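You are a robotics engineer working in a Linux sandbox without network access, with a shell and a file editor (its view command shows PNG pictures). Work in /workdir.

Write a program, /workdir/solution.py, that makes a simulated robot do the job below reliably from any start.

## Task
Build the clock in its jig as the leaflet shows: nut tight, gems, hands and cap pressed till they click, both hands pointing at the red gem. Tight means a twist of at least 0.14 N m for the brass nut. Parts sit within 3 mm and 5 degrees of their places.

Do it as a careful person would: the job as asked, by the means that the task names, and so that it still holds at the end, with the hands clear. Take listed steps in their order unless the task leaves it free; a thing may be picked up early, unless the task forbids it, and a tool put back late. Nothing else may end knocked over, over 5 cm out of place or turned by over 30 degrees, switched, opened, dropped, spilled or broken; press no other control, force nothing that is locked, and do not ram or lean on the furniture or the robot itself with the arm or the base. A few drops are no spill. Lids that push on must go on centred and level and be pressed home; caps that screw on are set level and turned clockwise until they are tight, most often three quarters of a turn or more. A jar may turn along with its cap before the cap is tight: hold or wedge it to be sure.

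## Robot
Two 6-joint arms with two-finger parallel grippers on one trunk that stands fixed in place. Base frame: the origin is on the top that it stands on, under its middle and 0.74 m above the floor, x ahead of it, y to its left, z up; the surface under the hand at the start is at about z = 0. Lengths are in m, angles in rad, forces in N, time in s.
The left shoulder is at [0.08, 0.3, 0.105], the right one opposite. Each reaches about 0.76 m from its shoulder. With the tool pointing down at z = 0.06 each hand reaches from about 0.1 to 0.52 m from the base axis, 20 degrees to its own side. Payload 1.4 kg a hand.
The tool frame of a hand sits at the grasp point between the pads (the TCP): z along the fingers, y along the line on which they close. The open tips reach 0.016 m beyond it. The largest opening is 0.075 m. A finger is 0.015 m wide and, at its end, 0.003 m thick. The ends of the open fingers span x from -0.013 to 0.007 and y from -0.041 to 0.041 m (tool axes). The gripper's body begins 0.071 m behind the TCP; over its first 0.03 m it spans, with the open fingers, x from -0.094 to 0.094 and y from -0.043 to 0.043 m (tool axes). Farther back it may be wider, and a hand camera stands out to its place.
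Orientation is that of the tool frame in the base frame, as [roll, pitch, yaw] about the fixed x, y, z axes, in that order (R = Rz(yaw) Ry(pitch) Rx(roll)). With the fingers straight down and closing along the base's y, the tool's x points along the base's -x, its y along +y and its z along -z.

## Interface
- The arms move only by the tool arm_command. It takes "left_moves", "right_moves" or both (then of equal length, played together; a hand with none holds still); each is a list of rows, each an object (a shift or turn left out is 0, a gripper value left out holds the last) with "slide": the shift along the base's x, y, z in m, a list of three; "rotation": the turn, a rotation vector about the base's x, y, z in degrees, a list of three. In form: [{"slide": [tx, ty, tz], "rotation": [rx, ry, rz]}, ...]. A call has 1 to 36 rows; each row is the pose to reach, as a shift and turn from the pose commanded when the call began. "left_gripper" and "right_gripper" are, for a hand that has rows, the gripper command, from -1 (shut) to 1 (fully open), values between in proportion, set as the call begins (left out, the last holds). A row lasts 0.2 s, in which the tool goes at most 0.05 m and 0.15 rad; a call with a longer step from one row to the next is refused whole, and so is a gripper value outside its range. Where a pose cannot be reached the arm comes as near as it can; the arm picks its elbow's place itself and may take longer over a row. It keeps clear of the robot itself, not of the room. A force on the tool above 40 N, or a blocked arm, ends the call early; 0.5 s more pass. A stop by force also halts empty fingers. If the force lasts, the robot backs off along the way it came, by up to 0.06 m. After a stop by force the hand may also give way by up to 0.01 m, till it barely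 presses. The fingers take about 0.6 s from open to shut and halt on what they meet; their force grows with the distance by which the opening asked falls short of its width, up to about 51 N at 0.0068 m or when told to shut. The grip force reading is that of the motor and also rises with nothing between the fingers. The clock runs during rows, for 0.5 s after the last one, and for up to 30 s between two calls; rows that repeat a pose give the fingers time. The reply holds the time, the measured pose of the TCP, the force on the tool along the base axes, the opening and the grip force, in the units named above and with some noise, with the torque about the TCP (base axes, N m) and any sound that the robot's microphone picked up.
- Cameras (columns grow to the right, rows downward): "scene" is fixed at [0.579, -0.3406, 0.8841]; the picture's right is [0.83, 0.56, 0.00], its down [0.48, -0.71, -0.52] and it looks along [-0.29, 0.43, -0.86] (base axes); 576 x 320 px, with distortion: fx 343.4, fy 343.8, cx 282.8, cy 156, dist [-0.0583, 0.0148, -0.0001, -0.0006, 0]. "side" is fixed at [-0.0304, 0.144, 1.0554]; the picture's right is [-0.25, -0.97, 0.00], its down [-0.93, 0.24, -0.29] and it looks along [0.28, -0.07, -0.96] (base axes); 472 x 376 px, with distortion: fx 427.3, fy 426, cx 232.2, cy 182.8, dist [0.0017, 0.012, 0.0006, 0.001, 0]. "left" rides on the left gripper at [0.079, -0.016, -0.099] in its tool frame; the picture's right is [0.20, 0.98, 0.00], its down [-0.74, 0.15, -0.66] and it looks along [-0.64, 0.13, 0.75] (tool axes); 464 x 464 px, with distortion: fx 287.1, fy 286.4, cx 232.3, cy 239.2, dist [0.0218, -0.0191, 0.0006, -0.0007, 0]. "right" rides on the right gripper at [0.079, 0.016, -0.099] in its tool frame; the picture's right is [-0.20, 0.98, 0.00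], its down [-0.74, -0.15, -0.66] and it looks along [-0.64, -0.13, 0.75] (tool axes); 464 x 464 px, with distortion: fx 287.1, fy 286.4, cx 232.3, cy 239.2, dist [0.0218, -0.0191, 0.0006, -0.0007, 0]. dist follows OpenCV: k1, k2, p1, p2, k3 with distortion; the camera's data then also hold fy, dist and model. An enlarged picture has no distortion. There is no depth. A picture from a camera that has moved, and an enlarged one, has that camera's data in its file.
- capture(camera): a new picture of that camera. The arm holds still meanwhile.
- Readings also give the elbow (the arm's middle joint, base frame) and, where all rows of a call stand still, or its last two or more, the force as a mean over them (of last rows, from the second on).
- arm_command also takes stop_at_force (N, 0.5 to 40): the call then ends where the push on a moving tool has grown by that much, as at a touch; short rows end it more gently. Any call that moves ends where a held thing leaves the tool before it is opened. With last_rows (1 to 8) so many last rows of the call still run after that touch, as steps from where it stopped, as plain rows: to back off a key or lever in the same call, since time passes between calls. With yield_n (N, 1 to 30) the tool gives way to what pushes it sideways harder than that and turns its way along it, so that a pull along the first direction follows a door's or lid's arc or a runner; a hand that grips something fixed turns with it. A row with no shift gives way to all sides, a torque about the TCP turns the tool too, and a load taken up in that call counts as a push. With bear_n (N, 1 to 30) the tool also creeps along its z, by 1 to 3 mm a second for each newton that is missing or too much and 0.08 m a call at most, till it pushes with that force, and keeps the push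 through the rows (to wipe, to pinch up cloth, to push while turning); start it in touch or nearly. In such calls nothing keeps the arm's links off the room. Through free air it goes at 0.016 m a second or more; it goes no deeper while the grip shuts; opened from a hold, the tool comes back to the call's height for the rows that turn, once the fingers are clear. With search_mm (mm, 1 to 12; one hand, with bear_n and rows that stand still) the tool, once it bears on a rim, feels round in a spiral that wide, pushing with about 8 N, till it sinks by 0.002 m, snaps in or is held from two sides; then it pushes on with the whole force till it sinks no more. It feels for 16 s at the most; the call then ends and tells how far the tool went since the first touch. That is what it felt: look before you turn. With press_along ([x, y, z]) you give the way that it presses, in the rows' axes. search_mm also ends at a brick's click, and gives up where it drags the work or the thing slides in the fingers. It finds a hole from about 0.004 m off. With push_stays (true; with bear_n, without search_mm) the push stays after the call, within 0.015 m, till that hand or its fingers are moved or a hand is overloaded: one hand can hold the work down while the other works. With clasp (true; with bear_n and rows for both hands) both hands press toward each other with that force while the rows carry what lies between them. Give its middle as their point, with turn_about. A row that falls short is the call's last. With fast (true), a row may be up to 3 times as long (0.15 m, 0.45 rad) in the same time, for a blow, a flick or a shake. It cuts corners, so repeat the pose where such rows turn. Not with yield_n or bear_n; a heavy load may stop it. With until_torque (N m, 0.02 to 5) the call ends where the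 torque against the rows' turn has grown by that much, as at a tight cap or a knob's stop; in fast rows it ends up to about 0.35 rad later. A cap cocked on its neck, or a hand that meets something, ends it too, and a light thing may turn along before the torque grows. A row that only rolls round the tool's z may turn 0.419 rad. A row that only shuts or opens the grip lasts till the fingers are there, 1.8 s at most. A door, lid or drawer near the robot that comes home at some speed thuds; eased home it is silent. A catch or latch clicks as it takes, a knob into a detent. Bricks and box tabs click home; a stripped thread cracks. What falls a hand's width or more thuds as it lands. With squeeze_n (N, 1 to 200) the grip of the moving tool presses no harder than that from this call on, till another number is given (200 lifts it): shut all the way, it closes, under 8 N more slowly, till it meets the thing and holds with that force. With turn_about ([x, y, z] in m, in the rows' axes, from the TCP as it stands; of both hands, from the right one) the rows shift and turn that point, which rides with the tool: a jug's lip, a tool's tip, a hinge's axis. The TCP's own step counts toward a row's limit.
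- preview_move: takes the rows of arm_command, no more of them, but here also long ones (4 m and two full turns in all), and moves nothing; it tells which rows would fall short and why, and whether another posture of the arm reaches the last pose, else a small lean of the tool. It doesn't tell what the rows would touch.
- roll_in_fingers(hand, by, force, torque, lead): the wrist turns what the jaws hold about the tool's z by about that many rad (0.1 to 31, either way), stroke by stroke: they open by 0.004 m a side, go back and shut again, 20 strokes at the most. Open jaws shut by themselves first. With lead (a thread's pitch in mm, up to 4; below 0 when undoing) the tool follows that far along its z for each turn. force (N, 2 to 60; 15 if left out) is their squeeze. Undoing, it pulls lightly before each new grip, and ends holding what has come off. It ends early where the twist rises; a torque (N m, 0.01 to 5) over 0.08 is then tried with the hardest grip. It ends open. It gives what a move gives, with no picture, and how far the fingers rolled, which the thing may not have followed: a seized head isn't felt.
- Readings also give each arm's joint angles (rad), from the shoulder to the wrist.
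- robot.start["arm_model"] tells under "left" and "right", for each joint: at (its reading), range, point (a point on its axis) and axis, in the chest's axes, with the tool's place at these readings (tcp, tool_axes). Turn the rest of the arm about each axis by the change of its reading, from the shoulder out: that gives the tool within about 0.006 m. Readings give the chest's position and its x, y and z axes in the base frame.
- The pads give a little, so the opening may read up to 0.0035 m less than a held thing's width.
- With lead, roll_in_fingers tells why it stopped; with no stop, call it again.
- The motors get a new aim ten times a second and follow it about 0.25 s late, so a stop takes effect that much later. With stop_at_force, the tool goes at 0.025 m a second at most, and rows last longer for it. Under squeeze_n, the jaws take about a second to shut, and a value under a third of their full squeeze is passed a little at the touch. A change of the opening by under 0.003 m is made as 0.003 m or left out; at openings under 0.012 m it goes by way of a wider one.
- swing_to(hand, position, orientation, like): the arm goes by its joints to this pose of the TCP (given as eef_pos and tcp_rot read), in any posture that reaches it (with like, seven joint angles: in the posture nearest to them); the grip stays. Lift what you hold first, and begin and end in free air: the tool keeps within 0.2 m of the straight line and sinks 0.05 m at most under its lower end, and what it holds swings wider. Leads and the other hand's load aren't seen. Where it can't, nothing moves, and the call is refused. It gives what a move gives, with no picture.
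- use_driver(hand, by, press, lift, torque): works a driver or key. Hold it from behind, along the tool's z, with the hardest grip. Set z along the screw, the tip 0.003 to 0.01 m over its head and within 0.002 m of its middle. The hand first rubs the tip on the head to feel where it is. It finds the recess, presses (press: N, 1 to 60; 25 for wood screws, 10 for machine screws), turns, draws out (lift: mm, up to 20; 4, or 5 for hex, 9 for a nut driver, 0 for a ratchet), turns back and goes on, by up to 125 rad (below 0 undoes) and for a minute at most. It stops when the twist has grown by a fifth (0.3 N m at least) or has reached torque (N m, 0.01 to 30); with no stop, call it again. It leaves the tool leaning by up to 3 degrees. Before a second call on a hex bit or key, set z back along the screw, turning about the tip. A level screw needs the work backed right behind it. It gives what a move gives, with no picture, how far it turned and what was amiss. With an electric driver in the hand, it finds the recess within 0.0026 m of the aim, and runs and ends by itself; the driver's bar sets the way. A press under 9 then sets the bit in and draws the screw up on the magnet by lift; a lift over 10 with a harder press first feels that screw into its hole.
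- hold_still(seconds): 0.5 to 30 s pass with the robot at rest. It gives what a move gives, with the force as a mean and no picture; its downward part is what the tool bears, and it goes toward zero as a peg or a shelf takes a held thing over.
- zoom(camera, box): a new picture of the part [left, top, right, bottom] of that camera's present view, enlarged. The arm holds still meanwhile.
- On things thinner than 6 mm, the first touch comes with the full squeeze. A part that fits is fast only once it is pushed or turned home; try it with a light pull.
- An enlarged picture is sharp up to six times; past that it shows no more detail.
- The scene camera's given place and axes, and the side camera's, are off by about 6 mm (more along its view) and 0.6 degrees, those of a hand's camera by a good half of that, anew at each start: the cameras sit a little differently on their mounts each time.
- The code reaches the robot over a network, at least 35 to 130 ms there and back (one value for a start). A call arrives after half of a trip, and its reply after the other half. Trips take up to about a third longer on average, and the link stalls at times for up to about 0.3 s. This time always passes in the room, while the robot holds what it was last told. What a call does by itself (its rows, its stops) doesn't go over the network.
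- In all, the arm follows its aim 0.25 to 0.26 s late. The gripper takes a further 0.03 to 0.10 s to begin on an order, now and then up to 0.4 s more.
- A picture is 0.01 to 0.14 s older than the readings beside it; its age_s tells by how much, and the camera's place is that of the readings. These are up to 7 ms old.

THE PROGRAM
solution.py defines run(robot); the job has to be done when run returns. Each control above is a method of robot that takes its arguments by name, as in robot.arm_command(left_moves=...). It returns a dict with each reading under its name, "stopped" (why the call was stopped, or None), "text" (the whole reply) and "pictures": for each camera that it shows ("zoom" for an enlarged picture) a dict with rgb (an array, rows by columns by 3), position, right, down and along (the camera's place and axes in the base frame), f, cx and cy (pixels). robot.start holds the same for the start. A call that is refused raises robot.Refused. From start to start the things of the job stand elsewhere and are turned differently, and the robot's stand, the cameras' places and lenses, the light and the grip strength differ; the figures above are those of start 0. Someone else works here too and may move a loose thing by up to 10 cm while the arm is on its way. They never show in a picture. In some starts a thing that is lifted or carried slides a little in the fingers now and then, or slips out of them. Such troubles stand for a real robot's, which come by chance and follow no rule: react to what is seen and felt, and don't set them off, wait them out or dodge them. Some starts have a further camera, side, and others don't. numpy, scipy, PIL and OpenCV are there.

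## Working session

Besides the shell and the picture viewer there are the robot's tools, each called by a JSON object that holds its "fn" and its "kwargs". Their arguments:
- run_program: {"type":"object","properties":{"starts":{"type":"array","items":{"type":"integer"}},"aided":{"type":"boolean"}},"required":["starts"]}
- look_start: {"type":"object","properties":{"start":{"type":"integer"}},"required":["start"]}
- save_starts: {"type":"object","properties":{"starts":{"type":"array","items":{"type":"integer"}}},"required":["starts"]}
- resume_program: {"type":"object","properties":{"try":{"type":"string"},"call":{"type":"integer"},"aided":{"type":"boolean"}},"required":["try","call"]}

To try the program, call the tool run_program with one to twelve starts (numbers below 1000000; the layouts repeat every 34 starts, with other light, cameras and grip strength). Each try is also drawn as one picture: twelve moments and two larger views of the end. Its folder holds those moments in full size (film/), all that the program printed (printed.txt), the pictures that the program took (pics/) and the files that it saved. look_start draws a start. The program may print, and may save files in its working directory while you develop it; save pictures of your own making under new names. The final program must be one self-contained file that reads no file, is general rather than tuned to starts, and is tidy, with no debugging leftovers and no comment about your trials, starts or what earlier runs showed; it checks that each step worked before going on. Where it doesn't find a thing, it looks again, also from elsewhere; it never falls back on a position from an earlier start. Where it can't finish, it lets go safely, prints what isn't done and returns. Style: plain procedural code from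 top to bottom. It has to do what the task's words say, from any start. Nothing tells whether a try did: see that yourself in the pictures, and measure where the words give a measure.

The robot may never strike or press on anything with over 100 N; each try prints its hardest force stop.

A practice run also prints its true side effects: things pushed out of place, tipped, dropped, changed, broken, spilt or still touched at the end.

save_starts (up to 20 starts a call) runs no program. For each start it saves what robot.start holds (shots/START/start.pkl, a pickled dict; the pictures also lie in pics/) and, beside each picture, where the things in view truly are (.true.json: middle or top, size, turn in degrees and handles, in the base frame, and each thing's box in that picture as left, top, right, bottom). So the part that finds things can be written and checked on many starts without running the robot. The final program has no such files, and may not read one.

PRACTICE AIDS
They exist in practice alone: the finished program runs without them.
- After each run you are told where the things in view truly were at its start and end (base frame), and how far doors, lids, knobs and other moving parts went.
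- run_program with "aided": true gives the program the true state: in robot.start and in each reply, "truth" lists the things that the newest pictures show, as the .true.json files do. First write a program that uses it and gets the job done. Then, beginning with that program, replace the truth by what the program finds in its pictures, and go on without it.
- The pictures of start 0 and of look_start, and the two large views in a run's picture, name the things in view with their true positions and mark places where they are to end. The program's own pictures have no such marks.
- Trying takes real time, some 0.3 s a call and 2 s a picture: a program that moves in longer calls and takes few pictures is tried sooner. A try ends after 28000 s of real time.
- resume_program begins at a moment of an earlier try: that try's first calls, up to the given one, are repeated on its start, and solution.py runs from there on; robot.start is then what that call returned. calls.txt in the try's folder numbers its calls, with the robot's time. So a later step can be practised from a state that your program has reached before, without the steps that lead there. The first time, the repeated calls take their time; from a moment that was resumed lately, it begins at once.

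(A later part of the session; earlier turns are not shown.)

{"fn": "run_program", "kwargs": {"starts": [150,151,152,153,154,155,156,157,158,159,160,161]}}

```text
start 150: the program ran to its end; ended at 2038 s after 1193 calls; force stops 0; side effects: none; picture: runs/046_start150/film.png
truly, at the start (base frame, m): clock movement middle [0.135, 0.194, 0.027], turned -179.0 degrees; rubber washer middle [0.41, -0.051, 0.02], turned -88.0 degrees; clock dial middle [0.384, 0.398, 0.032], turned -121.0 degrees; steel washer middle [0.412, -0.101, 0.019], turned -88.0 degrees; brass nut middle [0.414, -0.151, 0.022], turned -88.0 degrees; hour hand middle [0.471, -0.062, 0.022], turned -178.0 degrees; minute hand middle [0.475, -0.171, 0.022], turned -178.0 degrees; centre cap middle [0.382, -0.187, 0.006], turned 75.0 degrees; green gem middle [0.292, -0.085, 0.017], turned -90.0 degrees; pink gem middle [0.332, -0.125, 0.017], turned -90.0 degrees; blue gem middle [0.098, 0.053, 0.008], turned 115.0 degrees; green gem middle [0.202, -0.137, 0.008], turned -21.0 degrees; pink gem middle [0.212, -0.187, 0.009], turned -162.0 degrees; blue gem middle [0.38, -0.066, 0.009], turned 88.0 degrees; green gem middle [0.11, -0.017, 0.009], turned 35.0 degrees; pink gem middle [0.199, 0.007, 0.009], turned 94.0 degrees
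truly, at the end (base frame, m): clock movement middle [0.331, 0.131, 0.047], turned -89.0 degrees; clock dial middle [0.337, 0.131, 0.042], turned -90.0 degrees; steel washer middle [0.337, 0.131, 0.045], turned -61.0 degrees; brass nut middle [0.337, 0.131, 0.05], turned -87.0 degrees; hour hand middle [0.354, 0.131, 0.058], turned -89.0 degrees; minute hand middle [0.364, 0.131, 0.066], turned -89.0 degrees; centre cap middle [0.337, 0.131, 0.076], turned 130.0 degrees; green gem middle [0.299, 0.065, 0.049], turned 19.0 degrees; pink gem middle [0.271, 0.092, 0.049], turned 52.0 degrees; blue gem middle [0.336, 0.207, 0.049], turned 175.0 degrees; green gem middle [0.403, 0.093, 0.049], turned -21.0 degrees; pink gem middle [0.375, 0.065, 0.049], turned -122.0 degrees; blue gem middle [0.261, 0.13, 0.049], turned 16.0 degrees; green gem middle [0.271, 0.168, 0.049], turned 85.0 degrees; pink gem middle [0.402, 0.169, 0.049], turned 130.0 degrees; blue gem middle [0.337, 0.055, 0.049], turned -44.0 degrees
pink gem: something is in the way of the right hand
The clock is built.

start 151: the program ran to its end; ended at 1938 s after 1200 calls; force stops 0; side effects: none; picture: runs/046_start151/film.png
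truly, at the start (base frame, m): clock movement middle [0.234, 0.5, 0.027], turned -128.0 degrees; rubber washer middle [0.424, 0.136, 0.02], turned -86.0 degrees; clock dial middle [0.417, 0.601, 0.032], turned -101.0 degrees; steel washer middle [0.427, 0.086, 0.019], turned -86.0 degrees; brass nut middle [0.43, 0.036, 0.022], turned -86.0 degrees; hour hand middle [0.485, 0.127, 0.022], turned -176.0 degrees; minute hand middle [0.492, 0.018, 0.022], turned -176.0 degrees; centre cap middle [0.379, 0.027, 0.006], turned -99.0 degrees; green gem middle [0.292, 0.115, 0.017], turned -90.0 degrees; pink gem middle [0.332, 0.075, 0.017], turned -90.0 degrees; blue gem middle [0.163, 0.241, 0.008], turned 172.0 degrees; green gem middle [0.283, -0.068, 0.008], turned 108.0 degrees; pink gem middle [0.203, -0.064, 0.008], turned -86.0 degrees; blue gem middle [0.332, 0.115, 0.017], turned -90.0 degrees; green gem middle [0.164, 0.028, 0.009], turned 80.0 degrees; pink gem middle [0.143, 0.289, 0.009], turned -112.0 degrees
truly, at the end (base frame, m): clock movement middle [0.33, 0.33, 0.047], turned -91.0 degrees; rubber washer middle [0.336, 0.33, 0.038], turned -64.0 degrees; clock dial middle [0.337, 0.33, 0.042], turned -91.0 degrees; steel washer middle [0.337, 0.33, 0.045], turned 109.0 degrees; brass nut middle [0.336, 0.33, 0.05], turned -67.0 degrees; hour hand middle [0.354, 0.33, 0.058], turned -90.0 degrees; minute hand middle [0.364, 0.329, 0.066], turned -91.0 degrees; centre cap middle [0.336, 0.33, 0.076], turned -61.0 degrees; green gem middle [0.272, 0.369, 0.049], turned -31.0 degrees; pink gem middle [0.3, 0.396, 0.049], turned -35.0 degrees; blue gem middle [0.261, 0.331, 0.049], turned 78.0 degrees; green gem middle [0.376, 0.395, 0.049], turned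 -152.0 degrees; pink gem middle [0.374, 0.264, 0.049], turned 92.0 degrees; blue gem middle [0.338, 0.406, 0.049], turned -45.0 degrees; green gem middle [0.298, 0.265, 0.049], turned 146.0 degrees; pink gem middle [0.403, 0.367, 0.049], turned -180.0 degrees
green gem: the green gem does not find its way in
green gem: the green gem does not find its way in
minute hand: the blade of the minute hand does not show between the fingers
cap: the cap does not find its way in
The clock is built.

start 152: the program ran to its end; ended at 6118 s after 1891 calls; force stops 0; side effects: none; picture: runs/046_start152/film.png
truly, at the start (base frame, m): clock movement middle [0.178, 0.168, 0.027], turned 27.0 degrees; rubber washer middle [0.422, 0.015, 0.02], turned -90.0 degrees; clock dial middle [0.34, 0.478, 0.032], turned -116.0 degrees; steel washer middle [0.422, -0.035, 0.019], turned -90.0 degrees; brass nut middle [0.422, -0.085, 0.022], turned -90.0 degrees; hour hand middle [0.482, 0.002, 0.022], turned 180.0 degrees; minute hand middle [0.482, -0.108, 0.022], turned -180.0 degrees; centre cap middle [0.385, -0.213, 0.006], turned -88.0 degrees; green gem middle [0.292, -0.035, 0.017], turned -90.0 degrees; pink gem middle [0.332, -0.075, 0.017], turned -90.0 degrees; blue gem middle [0.227, 0.073, 0.008], turned 82.0 degrees; green gem middle [0.186, -0.149, 0.008], turned 107.0 degrees; pink gem middle [0.243, -0.2, 0.008], turned -24.0 degrees; blue gem middle [0.332, -0.035, 0.017], turned -90.0 degrees; green gem middle [0.087, -0.004, 0.009], turned 113.0 degrees; pink gem middle [0.239, 0.057, 0.008], turned 171.0 degrees
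truly, at the end (base frame, m): clock movement middle [0.331, 0.179, 0.047], turned -90.0 degrees; rubber washer middle [0.33, 0.22, 0.03], turned 167.0 degrees; clock dial middle [0.34, 0.478, 0.032], turned -116.0 degrees; steel washer middle [0.423, -0.035, 0.019], turned -90.0 degrees; brass nut middle [0.423, -0.085, 0.022], turned -90.0 degrees; hour hand middle [0.483, 0.002, 0.022], turned 180.0 degrees; minute hand middle [0.483, -0.108, 0.022], turned 180.0 degrees; centre cap middle [0.385, -0.213, 0.006], turned -88.0 degrees; green gem middle [0.292, -0.035, 0.017], turned -90.0 degrees; pink gem middle [0.332, -0.075, 0.017], turned -90.0 degrees; blue gem middle [0.227, 0.073, 0.008], turned 82.0 degrees; green gem middle [0.186, -0.149, 0.008], turned 107.0 degrees; pink gem middle [0.243, -0.2, 0.008], turned -24.0 degrees; blue gem middle [0.332, -0.035, 0.017], turned -90.0 degrees; green gem middle [0.087, -0.004, 0.009], turned 113.0 degrees; pink gem middle [0.239, 0.057, 0.008], turned 171.0 degrees
rubber washer: the rubber washer is not home
rubber washer: no rubber washer was found
rubber washer: no rubber washer was found
rubber washer: no rubber washer was found
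rubber washer: no rubber washer was found
rubber washer: no rubber washer was found
rubber washer: no rubber washer was found
rubber washer: no rubber washer was found
Stopped: the rubber washer could not be set in.
Not done: rubber washer, dial, steel washer, nut, red gem, blue gem, blue gem, blue gem, green gem, green gem, green gem, green gem, pink gem, pink gem, pink gem, pink gem, hour hand, minute hand, cap

start 153: the program ran to its end; ended at 2147 s after 1173 calls; force stops 0; side effects: none; picture: runs/046_start153/film.png
truly, at the start (base frame, m): clock movement middle [0.196, 0.402, 0.027], turned 128.0 degrees; rubber washer middle [0.422, 0.165, 0.02], turned -90.0 degrees; clock dial middle [0.344, 0.59, 0.032], turned -118.0 degrees; steel washer middle [0.422, 0.115, 0.019], turned -90.0 degrees; brass nut middle [0.422, 0.065, 0.022], turned -90.0 degrees; hour hand middle [0.482, 0.152, 0.022], turned 180.0 degrees; minute hand middle [0.482, 0.042, 0.022], turned -180.0 degrees; centre cap middle [0.37, 0.015, 0.006], turned 105.0 degrees; green gem middle [0.292, 0.115, 0.017], turned -90.0 degrees; pink gem middle [0.332, 0.075, 0.017], turned -90.0 degrees; blue gem middle [0.206, 0.24, 0.008], turned -57.0 degrees; green gem middle [0.186, 0.005, 0.008], turned 3.0 degrees; pink gem middle [0.121, 0.183, 0.008], turned 102.0 degrees; blue gem middle [0.332, 0.115, 0.017], turned -90.0 degrees; green gem middle [0.111, 0.091, 0.009], turned 77.0 degrees; pink gem middle [0.178, 0.121, 0.009], turned -36.0 degrees
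truly, at the end (base frame, m): clock movement middle [0.331, 0.331, 0.047], turned -91.0 degrees; rubber washer middle [0.337, 0.331, 0.038], turned -69.0 degrees; clock dial middle [0.337, 0.331, 0.042], turned -91.0 degrees; steel washer middle [0.337, 0.331, 0.045], turned -157.0 degrees; brass nut middle [0.337, 0.331, 0.05], turned -158.0 degrees; hour hand middle [0.355, 0.331, 0.058], turned -90.0 degrees; minute hand middle [0.365, 0.33, 0.066], turned -91.0 degrees; centre cap middle [0.337, 0.331, 0.076], turned 93.0 degrees; green gem middle [0.376, 0.396, 0.049], turned -37.0 degrees; pink gem middle [0.271, 0.294, 0.049], turned -59.0 degrees; blue gem middle [0.338, 0.407, 0.049], turned -27.0 degrees; green gem middle [0.298, 0.266, 0.049], turned -1.0 degrees; pink gem middle [0.404, 0.368, 0.049], turned 162.0 degrees; blue gem middle [0.336, 0.255, 0.049], turned -67.0 degrees; green gem middle [0.403, 0.292, 0.049], turned 154.0 degrees; pink gem middle [0.374, 0.265, 0.049], turned 18.0 degrees
blue gem: stopped in row 12 (left hand): the held thing left the tool; the commanded pose is now the measured one
minute hand: the blade of the minute hand does not show between the fingers
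minute hand: stopped in row 10 (left hand): the held thing left the tool; the commanded pose is now the measured one
The clock is built.

start 154: the program ran to its end; ended at 1951 s after 1056 calls; force stops 0; side effects: none; picture: runs/046_start154/film.png
truly, at the start (base frame, m): clock movement middle [0.146, 0.101, 0.027], turned 38.0 degrees; rubber washer middle [0.391, -0.015, 0.02], turned -88.0 degrees; clock dial middle [0.343, 0.417, 0.032], turned -57.0 degrees; steel washer middle [0.393, -0.065, 0.019], turned -88.0 degrees; brass nut middle [0.396, -0.115, 0.022], turned -88.0 degrees; hour hand middle [0.452, -0.025, 0.022], turned -178.0 degrees; minute hand middle [0.457, -0.135, 0.022], turned -178.0 degrees; centre cap middle [0.398, -0.165, 0.024], turned -88.0 degrees; green gem middle [0.11, -0.002, 0.008], turned -48.0 degrees; pink gem middle [0.332, -0.125, 0.017], turned -90.0 degrees; blue gem middle [0.196, -0.012, 0.008], turned 53.0 degrees; green gem middle [0.126, -0.122, 0.008], turned -82.0 degrees; pink gem middle [0.161, -0.162, 0.009], turned 128.0 degrees; blue gem middle [0.332, -0.085, 0.017], turned -90.0 degrees; green gem middle [0.14, -0.055, 0.009], turned -171.0 degrees; pink gem middle [0.315, -0.009, 0.009], turned -67.0 degrees
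truly, at the end (base frame, m): clock movement middle [0.331, 0.13, 0.047], turned -90.0 degrees; rubber washer middle [0.338, 0.129, 0.038], turned 36.0 degrees; clock dial middle [0.337, 0.129, 0.042], turned -89.0 degrees; steel washer middle [0.337, 0.129, 0.045], turned 76.0 degrees; brass nut middle [0.337, 0.13, 0.05], turned -172.0 degrees; hour hand middle [0.354, 0.135, 0.058], turned -73.0 degrees; minute hand middle [0.365, 0.131, 0.066], turned -88.0 degrees; centre cap middle [0.337, 0.13, 0.076], turned 72.0 degrees; green gem middle [0.404, 0.093, 0.049], turned -1.0 degrees; pink gem middle [0.377, 0.064, 0.049], turned -71.0 degrees; blue gem middle [0.261, 0.128, 0.049], turned 146.0 degrees; green gem middle [0.374, 0.196, 0.049], turned -11.0 degrees; pink gem middle [0.402, 0.169, 0.049], turned -77.0 degrees; blue gem middle [0.339, 0.053, 0.049], turned 22.0 degrees; green gem middle [0.301, 0.063, 0.049], turned -141.0 degrees; pink gem middle [0.298, 0.194, 0.049], turned 4.0 degrees
green gem: the green gem does not find its way in
green gem: the green gem does not find its way in
Not done: aiming the hour hand at the red gem

start 155: the program ran to its end; ended at 1838 s after 960 calls; force stops 1, the hardest at 40 N; side effects: none; picture: runs/046_start155/film.png
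truly, at the start (base frame, m): clock movement middle [0.146, 0.217, 0.027], turned 163.0 degrees; rubber washer middle [0.422, -0.135, 0.02], turned -90.0 degrees; clock dial middle [0.399, 0.236, 0.032], turned -94.0 degrees; steel washer middle [0.422, -0.185, 0.019], turned -90.0 degrees; brass nut middle [0.422, -0.235, 0.022], turned -90.0 degrees; hour hand middle [0.482, -0.148, 0.022], turned 180.0 degrees; minute hand middle [0.482, -0.258, 0.022], turned -180.0 degrees; centre cap middle [0.414, -0.351, 0.006], turned -165.0 degrees; green gem middle [0.38, -0.163, 0.008], turned 6.0 degrees; pink gem middle [0.362, -0.268, 0.008], turned -142.0 degrees; blue gem middle [0.174, -0.051, 0.008], turned -168.0 degrees; green gem middle [0.292, -0.265, 0.017], turned -90.0 degrees; pink gem middle [0.172, -0.125, 0.009], turned 20.0 degrees; blue gem middle [0.332, -0.185, 0.017], turned -90.0 degrees; green gem middle [0.252, -0.225, 0.017], turned -90.0 degrees; pink gem middle [0.306, -0.098, 0.009], turned 60.0 degrees
truly, at the end (base frame, m): clock movement middle [0.33, 0.031, 0.047], turned -90.0 degrees; rubber washer middle [0.336, 0.031, 0.038], turned -78.0 degrees; clock dial middle [0.336, 0.032, 0.042], turned -92.0 degrees; steel washer middle [0.336, 0.031, 0.045], turned 84.0 degrees; brass nut middle [0.336, 0.031, 0.05], turned -92.0 degrees; hour hand middle [0.354, 0.031, 0.058], turned -91.0 degrees; minute hand middle [0.364, 0.03, 0.066], turned -92.0 degrees; centre cap middle [0.336, 0.031, 0.076], turned -115.0 degrees; green gem middle [0.376, 0.096, 0.049], turned 87.0 degrees; pink gem middle [0.403, 0.068, 0.049], turned -25.0 degrees; blue gem middle [0.338, 0.108, 0.049], turned -38.0 degrees; green gem middle [0.296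, -0.033, 0.049], turned -48.0 degrees; pink gem middle [0.269, -0.004, 0.049], turned 30.0 degrees; blue gem middle [0.26, 0.034, 0.049], turned 13.0 degrees; green gem middle [0.271, 0.072, 0.049], turned -162.0 degrees; pink gem middle [0.3, 0.099, 0.049], turned -174.0 degrees
green gem: the green gem does not find its way in
pink gem: the pink gem does not find its way in
The clock is built.

start 156: the program ran to its end; ended at 1814 s after 961 calls; force stops 0; side effects: none; picture: runs/046_start156/film.png
truly, at the start (base frame, m): clock movement middle [0.237, 0.345, 0.027], turned -39.0 degrees; rubber washer middle [0.432, -0.036, 0.02], turned -91.0 degrees; clock dial middle [0.419, 0.325, 0.032], turned -86.0 degrees; steel washer middle [0.431, -0.086, 0.019], turned -91.0 degrees; brass nut middle [0.43, -0.136, 0.022], turned -91.0 degrees; hour hand middle [0.492, -0.05, 0.022], turned 179.0 degrees; minute hand middle [0.49, -0.16, 0.022], turned 179.0 degrees; centre cap middle [0.417, -0.263, 0.006], turned -9.0 degrees; green gem middle [0.204, -0.073, 0.017], turned -86.0 degrees; pink gem middle [0.247, -0.11, 0.017], turned -86.0 degrees; blue gem middle [0.162, -0.035, 0.017], turned -86.0 degrees; green gem middle [0.21, -0.153, 0.017], turned -86.0 degrees; pink gem middle [0.17, -0.155, 0.017], turned -86.0 degrees; blue gem middle [0.244, -0.07, 0.017], turned -86.0 degrees; green gem middle [0.167, -0.115, 0.017], turned -86.0 degrees; pink gem middle [0.343, -0.037, 0.008], turned -172.0 degrees
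truly, at the end (base frame, m): clock movement middle [0.331, 0.131, 0.047], turned -89.0 degrees; clock dial middle [0.337, 0.131, 0.042], turned -90.0 degrees; steel washer middle [0.336, 0.13, 0.045], turned 178.0 degrees; brass nut middle [0.337, 0.131, 0.05], turned 107.0 degrees; hour hand middle [0.354, 0.131, 0.058], turned -89.0 degrees; minute hand middle [0.364, 0.131, 0.066], turned -89.0 degrees; centre cap middle [0.337, 0.131, 0.076], turned 73.0 degrees; green gem middle [0.299, 0.065, 0.049], turned -11.0 degrees; pink gem middle [0.271, 0.092, 0.049], turned 34.0 degrees; blue gem middle [0.261, 0.13, 0.049], turned -45.0 degrees; green gem middle [0.403, 0.093, 0.049], turned -47.0 degrees; pink gem middle [0.375, 0.065, 0.049], turned -109.0 degrees; blue gem middle [0.336, 0.207, 0.049], turned 66.0 degrees; green gem middle [0.271, 0.168, 0.049], turned 52.0 degrees; pink gem middle [0.402, 0.169, 0.049], turned 126.0 degrees; blue gem middle [0.337, 0.055, 0.049], turned 60.0 degrees
The clock is built.

start 157: the program ran to its end; ended at 1734 s after 935 calls; force stops 0; side effects: none; picture: runs/046_start157/film.png
truly, at the start (base frame, m): clock movement middle [0.22, 0.398, 0.027], turned 99.0 degrees; rubber washer middle [0.422, 0.065, 0.02], turned -90.0 degrees; clock dial middle [0.387, 0.493, 0.032], turned -77.0 degrees; steel washer middle [0.422, 0.015, 0.019], turned -90.0 degrees; brass nut middle [0.422, -0.035, 0.022], turned -90.0 degrees; hour hand middle [0.482, 0.052, 0.022], turned 180.0 degrees; minute hand middle [0.482, -0.058, 0.022], turned -180.0 degrees; centre cap middle [0.362, -0.105, 0.006], turned -61.0 degrees; green gem middle [0.292, 0.015, 0.017], turned -90.0 degrees;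 pink gem middle [0.332, -0.025, 0.017], turned -90.0 degrees; blue gem middle [0.149, 0.094, 0.008], turned 130.0 degrees; green gem middle [0.292, -0.065, 0.017], turned -90.0 degrees; pink gem middle [0.19, -0.127, 0.008], turned 115.0 degrees; blue gem middle [0.332, 0.015, 0.017], turned -90.0 degrees; green gem middle [0.184, 0.08, 0.008], turned 108.0 degrees; pink gem middle [0.292, 0.055, 0.017], turned -90.0 degrees
truly, at the end (base frame, m): clock movement middle [0.331, 0.231, 0.047], turned -90.0 degrees; rubber washer middle [0.337, 0.231, 0.038], turned -160.0 degrees; clock dial middle [0.337, 0.231, 0.042], turned -90.0 degrees; steel washer middle [0.337, 0.231, 0.045], turned -1.0 degrees; brass nut middle [0.337, 0.231, 0.05], turned -75.0 degrees; hour hand middle [0.355, 0.231, 0.058], turned -90.0 degrees; minute hand middle [0.365, 0.23, 0.066], turned -90.0 degrees; centre cap middle [0.337, 0.231, 0.076], turned -22.0 degrees; green gem middle [0.299, 0.166, 0.049], turned -59.0 degrees; pink gem middle [0.271, 0.194, 0.049], turned 0.0 degrees; blue gem middle [0.336, 0.155, 0.049], turned 130.0 degrees; green gem middle [0.272, 0.27, 0.049], turned -119.0 degrees; pink gem middle [0.375, 0.165, 0.049], turned 165.0 degrees; blue gem middle [0.338, 0.307, 0.049], turned -45.0 degrees; green gem middle [0.403, 0.193, 0.049], turned -161.0 degrees; pink gem middle [0.3, 0.297, 0.049], turned -50.0 degrees
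pink gem: the pink gem does not find its way in
The clock is built.

start 158: the program ran to its end; ended at 7783 s after 2714 calls; force stops 0; side effects: none; picture: runs/046_start158/film.png
truly, at the start (base frame, m): clock movement middle [0.127, 0.166, 0.027], turned 132.0 degrees; rubber washer middle [0.43, 0.03, 0.02], turned -91.0 degrees; clock dial middle [0.402, 0.462, 0.032], turned -102.0 degrees; steel washer middle [0.429, -0.02, 0.019], turned -91.0 degrees; brass nut middle [0.428, -0.07, 0.022], turned -91.0 degrees; hour hand middle [0.489, 0.016, 0.022], turned 179.0 degrees; minute hand middle [0.487, -0.094, 0.022], turned 179.0 degrees; centre cap middle [0.449, -0.135, 0.014], turned -76.0 degrees; green gem middle [0.289, -0.031, 0.017], turned -89.0 degrees; pink gem middle [0.378, -0.075, 0.008], turned 116.0 degrees; blue gem middle [0.17, 0.098, 0.008], turned 94.0 degrees; green gem middle [0.168, -0.161, 0.008], turned 130.0 degrees; pink gem middle [0.272, -0.195, 0.009], turned -148.0 degrees; blue gem middle [0.329, -0.03, 0.017], turned -89.0 degrees; green gem middle [0.119, 0.015, 0.009], turned -23.0 degrees; pink gem middle [0.191, -0.022, 0.009], turned 138.0 degrees
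truly, at the end (base frame, m): clock movement middle [0.332, 0.181, 0.047], turned -90.0 degrees; rubber washer middle [0.339, 0.181, 0.038], turned -91.0 degrees; clock dial middle [0.338, 0.181, 0.042], turned -91.0 degrees; steel washer middle [0.339, 0.181, 0.045], turned 43.0 degrees; brass nut middle [0.338, 0.181, 0.05], turned -96.0 degrees; hour hand middle [0.355, 0.179, 0.058], turned -96.0 degrees; minute hand middle [0.49, -0.094, 0.022], turned 178.0 degrees; centre cap middle [0.45, -0.136, 0.014], turned -77.0 degrees; green gem middle [0.377, 0.247, 0.049], turned 72.0 degrees; pink gem middle [0.404, 0.219, 0.049], turned 149.0 degrees; blue gem middle [0.262, 0.182, 0.049], turned 159.0 degrees; green gem middle [0.403, 0.143, 0.049], turned -100.0 degrees; pink gem middle [0.375, 0.115, 0.049], turned -117.0 degrees; blue gem middle [0.337, 0.105, 0.049], turned 36.0 degrees; green gem middle [0.299, 0.116, 0.049], turned 28.0 degrees; pink gem middle [0.272, 0.144, 0.049], turned 166.0 degrees
green gem: the green gem does not find its way in
hour hand: the hour hand is not home
hour hand: no hour hand was found
hour hand: no hour hand was found
hour hand: no hour hand was found
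hour hand: no hour hand was found
hour hand: no hour hand was found
hour hand: no hour hand was found
hour hand: no hour hand was found
Stopped: the hour hand could not be set in.
Not done: hour hand, minute hand, cap

start 159: the program ran to its end; ended at 8463 s after 3000 calls; force stops 0; side effects: none; picture: runs/046_start159/film.png
truly, at the start (base frame, m): clock movement middle [0.14, 0.49, 0.027], turned -80.0 degrees; rubber washer middle [0.428, 0.071, 0.02], turned -88.0 degrees; clock dial middle [0.417, 0.528, 0.032], turned -100.0 degrees; steel washer middle [0.43, 0.021, 0.019], turned -88.0 degrees; brass nut middle [0.431, -0.029, 0.022], turned -88.0 degrees; hour hand middle [0.489, 0.06, 0.022], turned -178.0 degrees; minute hand middle [0.492, -0.05, 0.022], turned -178.0 degrees; centre cap middle [0.439, -0.117, 0.014], turned 69.0 degrees; green gem middle [0.292, 0.015, 0.017], turned -90.0 degrees; pink gem middle [0.332, -0.025, 0.017], turned -90.0 degrees; blue gem middle [0.073, 0.059, 0.008], turned -103.0 degrees; green gem middle [0.197, -0.145, 0.008], turned 138.0 degrees; pink gem middle [0.252, -0.065, 0.017], turned -90.0 degrees; blue gem middle [0.38, 0.034, 0.008], turned -26.0 degrees; green gem middle [0.136, -0.063, 0.009], turned 33.0 degrees; pink gem middle [0.187, 0.087, 0.009], turned 169.0 degrees
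truly, at the end (base frame, m): clock movement middle [0.331, 0.229, 0.047], turned -89.0 degrees; rubber washer middle [0.338, 0.229, 0.038], turned -101.0 degrees; clock dial middle [0.337, 0.229, 0.042], turned -88.0 degrees; brass nut middle [0.337, 0.23, 0.05], turned -174.0 degrees; hour hand middle [0.497, 0.049, 0.022], turned -176.0 degrees; minute hand middle [0.503, -0.06, 0.022], turned -180.0 degrees; centre cap middle [0.453, -0.126, 0.014], turned 71.0 degrees; green gem middle [0.292, 0.015, 0.017], turned -90.0 degrees; pink gem middle [0.332, -0.025, 0.017], turned -90.0 degrees; blue gem middle [0.339, 0.153, 0.049], turned 16.0 degrees; green gem middle [0.197, -0.145, 0.008], turned 138.0 degrees; pink gem middle [0.252, -0.065, 0.017], turned -90.0 degrees; blue gem middle [0.261, 0.227, 0.049], turned -42.0 degrees; green gem middle [0.136, -0.063, 0.009], turned 33.0 degrees; pink gem middle [0.187, 0.087, 0.009], turned 169.0 degrees; blue gem middle [0.723, -0.092, 0.009], turned 58.0 degrees
red gem: the red gem cannot reach its seat as it is held
blue gem: the blue gem does not find its way in
blue gem: the blue gem does not find its way in
blue gem: something is in the way of the left hand
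blue gem: something is in the way of the left hand
blue gem: something is in the way of the left hand
blue gem: something is in the way of the left hand
blue gem: something is in the way of the left hand
blue gem: something is in the way of the left hand
blue gem: something is in the way of the left hand
blue gem: something is in the way of the left hand
blue gem: stopped in row 19 (right hand): the held thing left the tool; the commanded pose is now the measured one
blue gem: no blue gem was found
blue gem: the blue gem could not be gripped
blue gem: the blue gem could not be gripped
blue gem: no blue gem was found
blue gem: the blue gem could not be gripped
Stopped: the blue gem could not be set in.
Not done: blue gem, green gem, green gem, green gem, green gem, pink gem, pink gem, pink gem, pink gem, hour hand, minute hand, cap

start 160: the program ran to its end; ended at 7678 s after 2350 calls; force stops 0; side effects: none; picture: runs/046_start160/film.png
truly, at the start (base frame, m): clock movement middle [0.196, 0.182, 0.027], turned 61.0 degrees; rubber washer middle [0.433, -0.049, 0.02], turned -93.0 degrees; clock dial middle [0.41, 0.39, 0.032], turned -103.0 degrees; steel washer middle [0.43, -0.099, 0.019], turned -93.0 degrees; brass nut middle [0.428, -0.149, 0.022], turned -93.0 degrees; hour hand middle [0.492, -0.064, 0.022], turned 177.0 degrees; minute hand middle [0.487, -0.174, 0.022], turned 177.0 degrees; centre cap middle [0.364, -0.239, 0.006], turned 149.0 degrees; green gem middle [0.203, -0.11, 0.008], turned -65.0 degrees; pink gem middle [0.339, -0.134, 0.017], turned -96.0 degrees; blue gem middle [0.096, -0.008, 0.008], turned -166.0 degrees; green gem middle [0.081, -0.143, 0.008], turned -139.0 degrees; pink gem middle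 [0.295, -0.169, 0.017], turned -63.0 degrees; blue gem middle [0.342, -0.094, 0.017], turned -96.0 degrees; green gem middle [0.115, -0.061, 0.009], turned -54.0 degrees; pink gem middle [0.145, 0.066, 0.009], turned -9.0 degrees
truly, at the end (base frame, m): clock movement middle [0.33, 0.129, 0.047], turned -90.0 degrees; rubber washer middle [0.337, 0.129, 0.038], turned -81.0 degrees; clock dial middle [0.336, 0.128, 0.042], turned -88.0 degrees; steel washer middle [0.336, 0.129, 0.045], turned -39.0 degrees; brass nut middle [0.429, -0.14, 0.018], turned -36.0 degrees; hour hand middle [0.511, -0.052, 0.022], turned 177.0 degrees; minute hand middle [0.506, -0.162, 0.022], turned 176.0 degrees; centre cap middle [0.364, -0.239, 0.006], turned 149.0 degrees; green gem middle [0.203, -0.11, 0.008], turned -65.0 degrees; pink gem middle [0.34, -0.137, 0.017], turned -97.0 degrees; blue gem middle [0.096, -0.008, 0.008], turned -166.0 degrees; green gem middle [0.081, -0.143, 0.008], turned -139.0 degrees; pink gem middle [0.296, -0.171, 0.017], turned -65.0 degrees; blue gem middle [0.345, -0.097, 0.017], turned -97.0 degrees; green gem middle [0.115, -0.061, 0.009], turned -54.0 degrees; pink gem middle [0.145, 0.066, 0.009], turned -9.0 degrees
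steel washer: something is in the way of the right hand
nut: no nut was found
nut: no nut was found
nut: no nut was found
nut: no nut was found
nut: no nut was found
nut: no nut was found
nut: no nut was found
nut: no nut was found
Stopped: the nut could not be set in.
Not done: nut, red gem, blue gem, blue gem, blue gem, green gem, green gem, green gem, green gem, pink gem, pink gem, pink gem, pink gem, hour hand, minute hand, cap

start 161: the program ran to its end; ended at 1904 s after 1023 calls; force stops 0; side effects: none; picture: runs/046_start161/film.png
truly, at the start (base frame, m): clock movement middle [0.215, 0.437, 0.027], turned -13.0 degrees; rubber washer middle [0.412, 0.051, 0.02], turned -87.0 degrees; clock dial middle [0.385, 0.483, 0.032], turned -85.0 degrees; steel washer middle [0.414, 0.001, 0.019], turned -87.0 degrees; brass nut middle [0.417, -0.049, 0.022], turned -87.0 degrees; hour hand middle [0.472, 0.041, 0.022], turned -177.0 degrees; minute hand middle [0.478, -0.069, 0.022], turned -177.0 degrees; centre cap middle [0.395, -0.174, 0.006], turned 134.0 degrees; green gem middle [0.292, 0.015, 0.017], turned -90.0 degrees; pink gem middle [0.23, -0.141, 0.008], turned 114.0 degrees; blue gem middle [0.252, 0.055, 0.017], turned -90.0 degrees; green gem middle [0.384, -0.072, 0.008], turned 107.0 degrees; pink gem middle [0.243, -0.124, 0.008], turned 25.0 degrees; blue gem middle [0.332, 0.015, 0.017], turned -90.0 degrees; green gem middle [0.273, -0.128, 0.008], turned -6.0 degrees; blue gem middle [0.344, -0.142, 0.009], turned 173.0 degrees
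truly, at the end (base frame, m): clock movement middle [0.33, 0.23, 0.047], turned -90.0 degrees; rubber washer middle [0.336, 0.23, 0.038], turned -174.0 degrees; clock dial middle [0.337, 0.23, 0.042], turned -91.0 degrees; steel washer middle [0.336, 0.231, 0.045], turned 35.0 degrees; brass nut middle [0.336, 0.23, 0.05], turned -109.0 degrees; hour hand middle [0.354, 0.23, 0.058], turned -90.0 degrees; minute hand middle [0.364, 0.23, 0.066], turned -91.0 degrees; centre cap middle [0.336, 0.23, 0.076], turned 12.0 degrees; green gem middle [0.375, 0.295, 0.049], turned -42.0 degrees; pink gem middle [0.27, 0.193, 0.049], turned 179.0 degrees; blue gem middle [0.336, 0.154, 0.049], turned -71.0 degrees; green gem middle [0.402, 0.191, 0.049], turned 67.0 degrees; pink gem middle [0.403, 0.267, 0.049], turned 1.0 degrees; blue gem middle [0.261, 0.231, 0.049], turned -52.0 degrees; green gem middle [0.271, 0.269, 0.049], turned 156.0 degrees; pink gem middle [0.374, 0.164, 0.049], turned -40.0 degrees
The clock is built.
```

```bash
cd /workdir; ls; md5sum solution.py final.py; wc -l src/*
```

```text
__pycache__
a1.py
a2.py
a3.py
a4.py
a5.py
a6.py
a7.py
a8.py
b1.py
b2.py
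b3.py
b4.py
b5.py
b6.py
b7.py
b8.py
b9.py
blob.py
c1.py
c2.py
c3.py
c4.py
c5.py
c6.py
c7.py
c8.py
cam0.py
cl
cov.py
d.pkl
d1.py
d2.py
dev.py
e.py
e1.py
e2.py
e3.py
e4.py
e5.py
e6.py
e7.py
e8.py
e9.py
ed.py
exp.py
exp1.py
f1.py
f2.py
f3.py
f4.py
f5.py
f6.py
f7.py
final.py
g1.py
g2.py
g3.py
g4.py
g5.py
g6.py
guard.py
h1.py
h2.py
i1.py
i10.py
i2.py
i3.py
i4.py
i5.py
i6.py
i7.py
i8.py
i9.py
ids.pkl
j1.py
j2.py
k1.py
k2.py
k3.py
k4.py
k5.py
k6.py
k7.py
k8.py
lf.sh
lg.sh
lib0.py
lint.py
log.txt
m1.py
m2.py
meta.pkl
mk.sh
mont.py
none.py
p1.py
p2.py
p3.py
p4.py
p5.py
p6.py
pics
plot.py
q1.py
q2.pkl
q2.py
q3.py
q4.npy
q4.py
q5.py
q6.py
q7.py
q8.py
r1.pkl
r1.py
r2.py
r3.py
replay.py
res.py
res1.pkl
res2.pkl
res3.pkl
res4.pkl
runs
s1.py
s2.py
sc.npy
sc.py
sc2.npy
sc2.py
shapefit.py
shots
solution.py
src
src_031
src_033
src_034
src_035
src_040
src_042
src_045
src_046
src_old
src_pre038
start0
stats.pkl
strip.py
t1.py
t2.py
t3.py
t4.py
t5.py
t6.py
t7.py
tab.py
tab2.py
u1.py
u2.py
u3.py
u4.py
u5.py
u6.py
u7.py
v
vis.py
w1.py
w2.py
w3.py
w4.py
w5.py
w6.py
w7.py
x1.py
x10.py
x2.py
x3.py
x4.py
x5.py
x6.py
x7.py
x8.py
x9.py
y1.py
y2.py
y3.py
y4.py
y5.py
z1.py
z10.py
z11.py
z12.py
z13.py
z2.py
z3.py
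z4.py
z5.py
z6.py
z7.py
z8.py
z9.py
42c0ed2d976d96d19df4495af472882e  solution.py
42c0ed2d976d96d19df4495af472882e  final.py
    95 src/10_geometry.py
    40 src/15_shapes.py
    46 src/16_parts.py
   137 src/20_arm.py
   301 src/30_vision.py
    72 src/35_table.py
   143 src/37_moving.py
   110 src/40_survey.py
   230 src/45_small.py
    88 src/50_search.py
   199 src/60_plan.py
   279 src/70_handle.py
   325 src/72_install.py
   176 src/75_dial.py
    55 src/80_nut.py
    74 src/90_job.py
  2370 total
```

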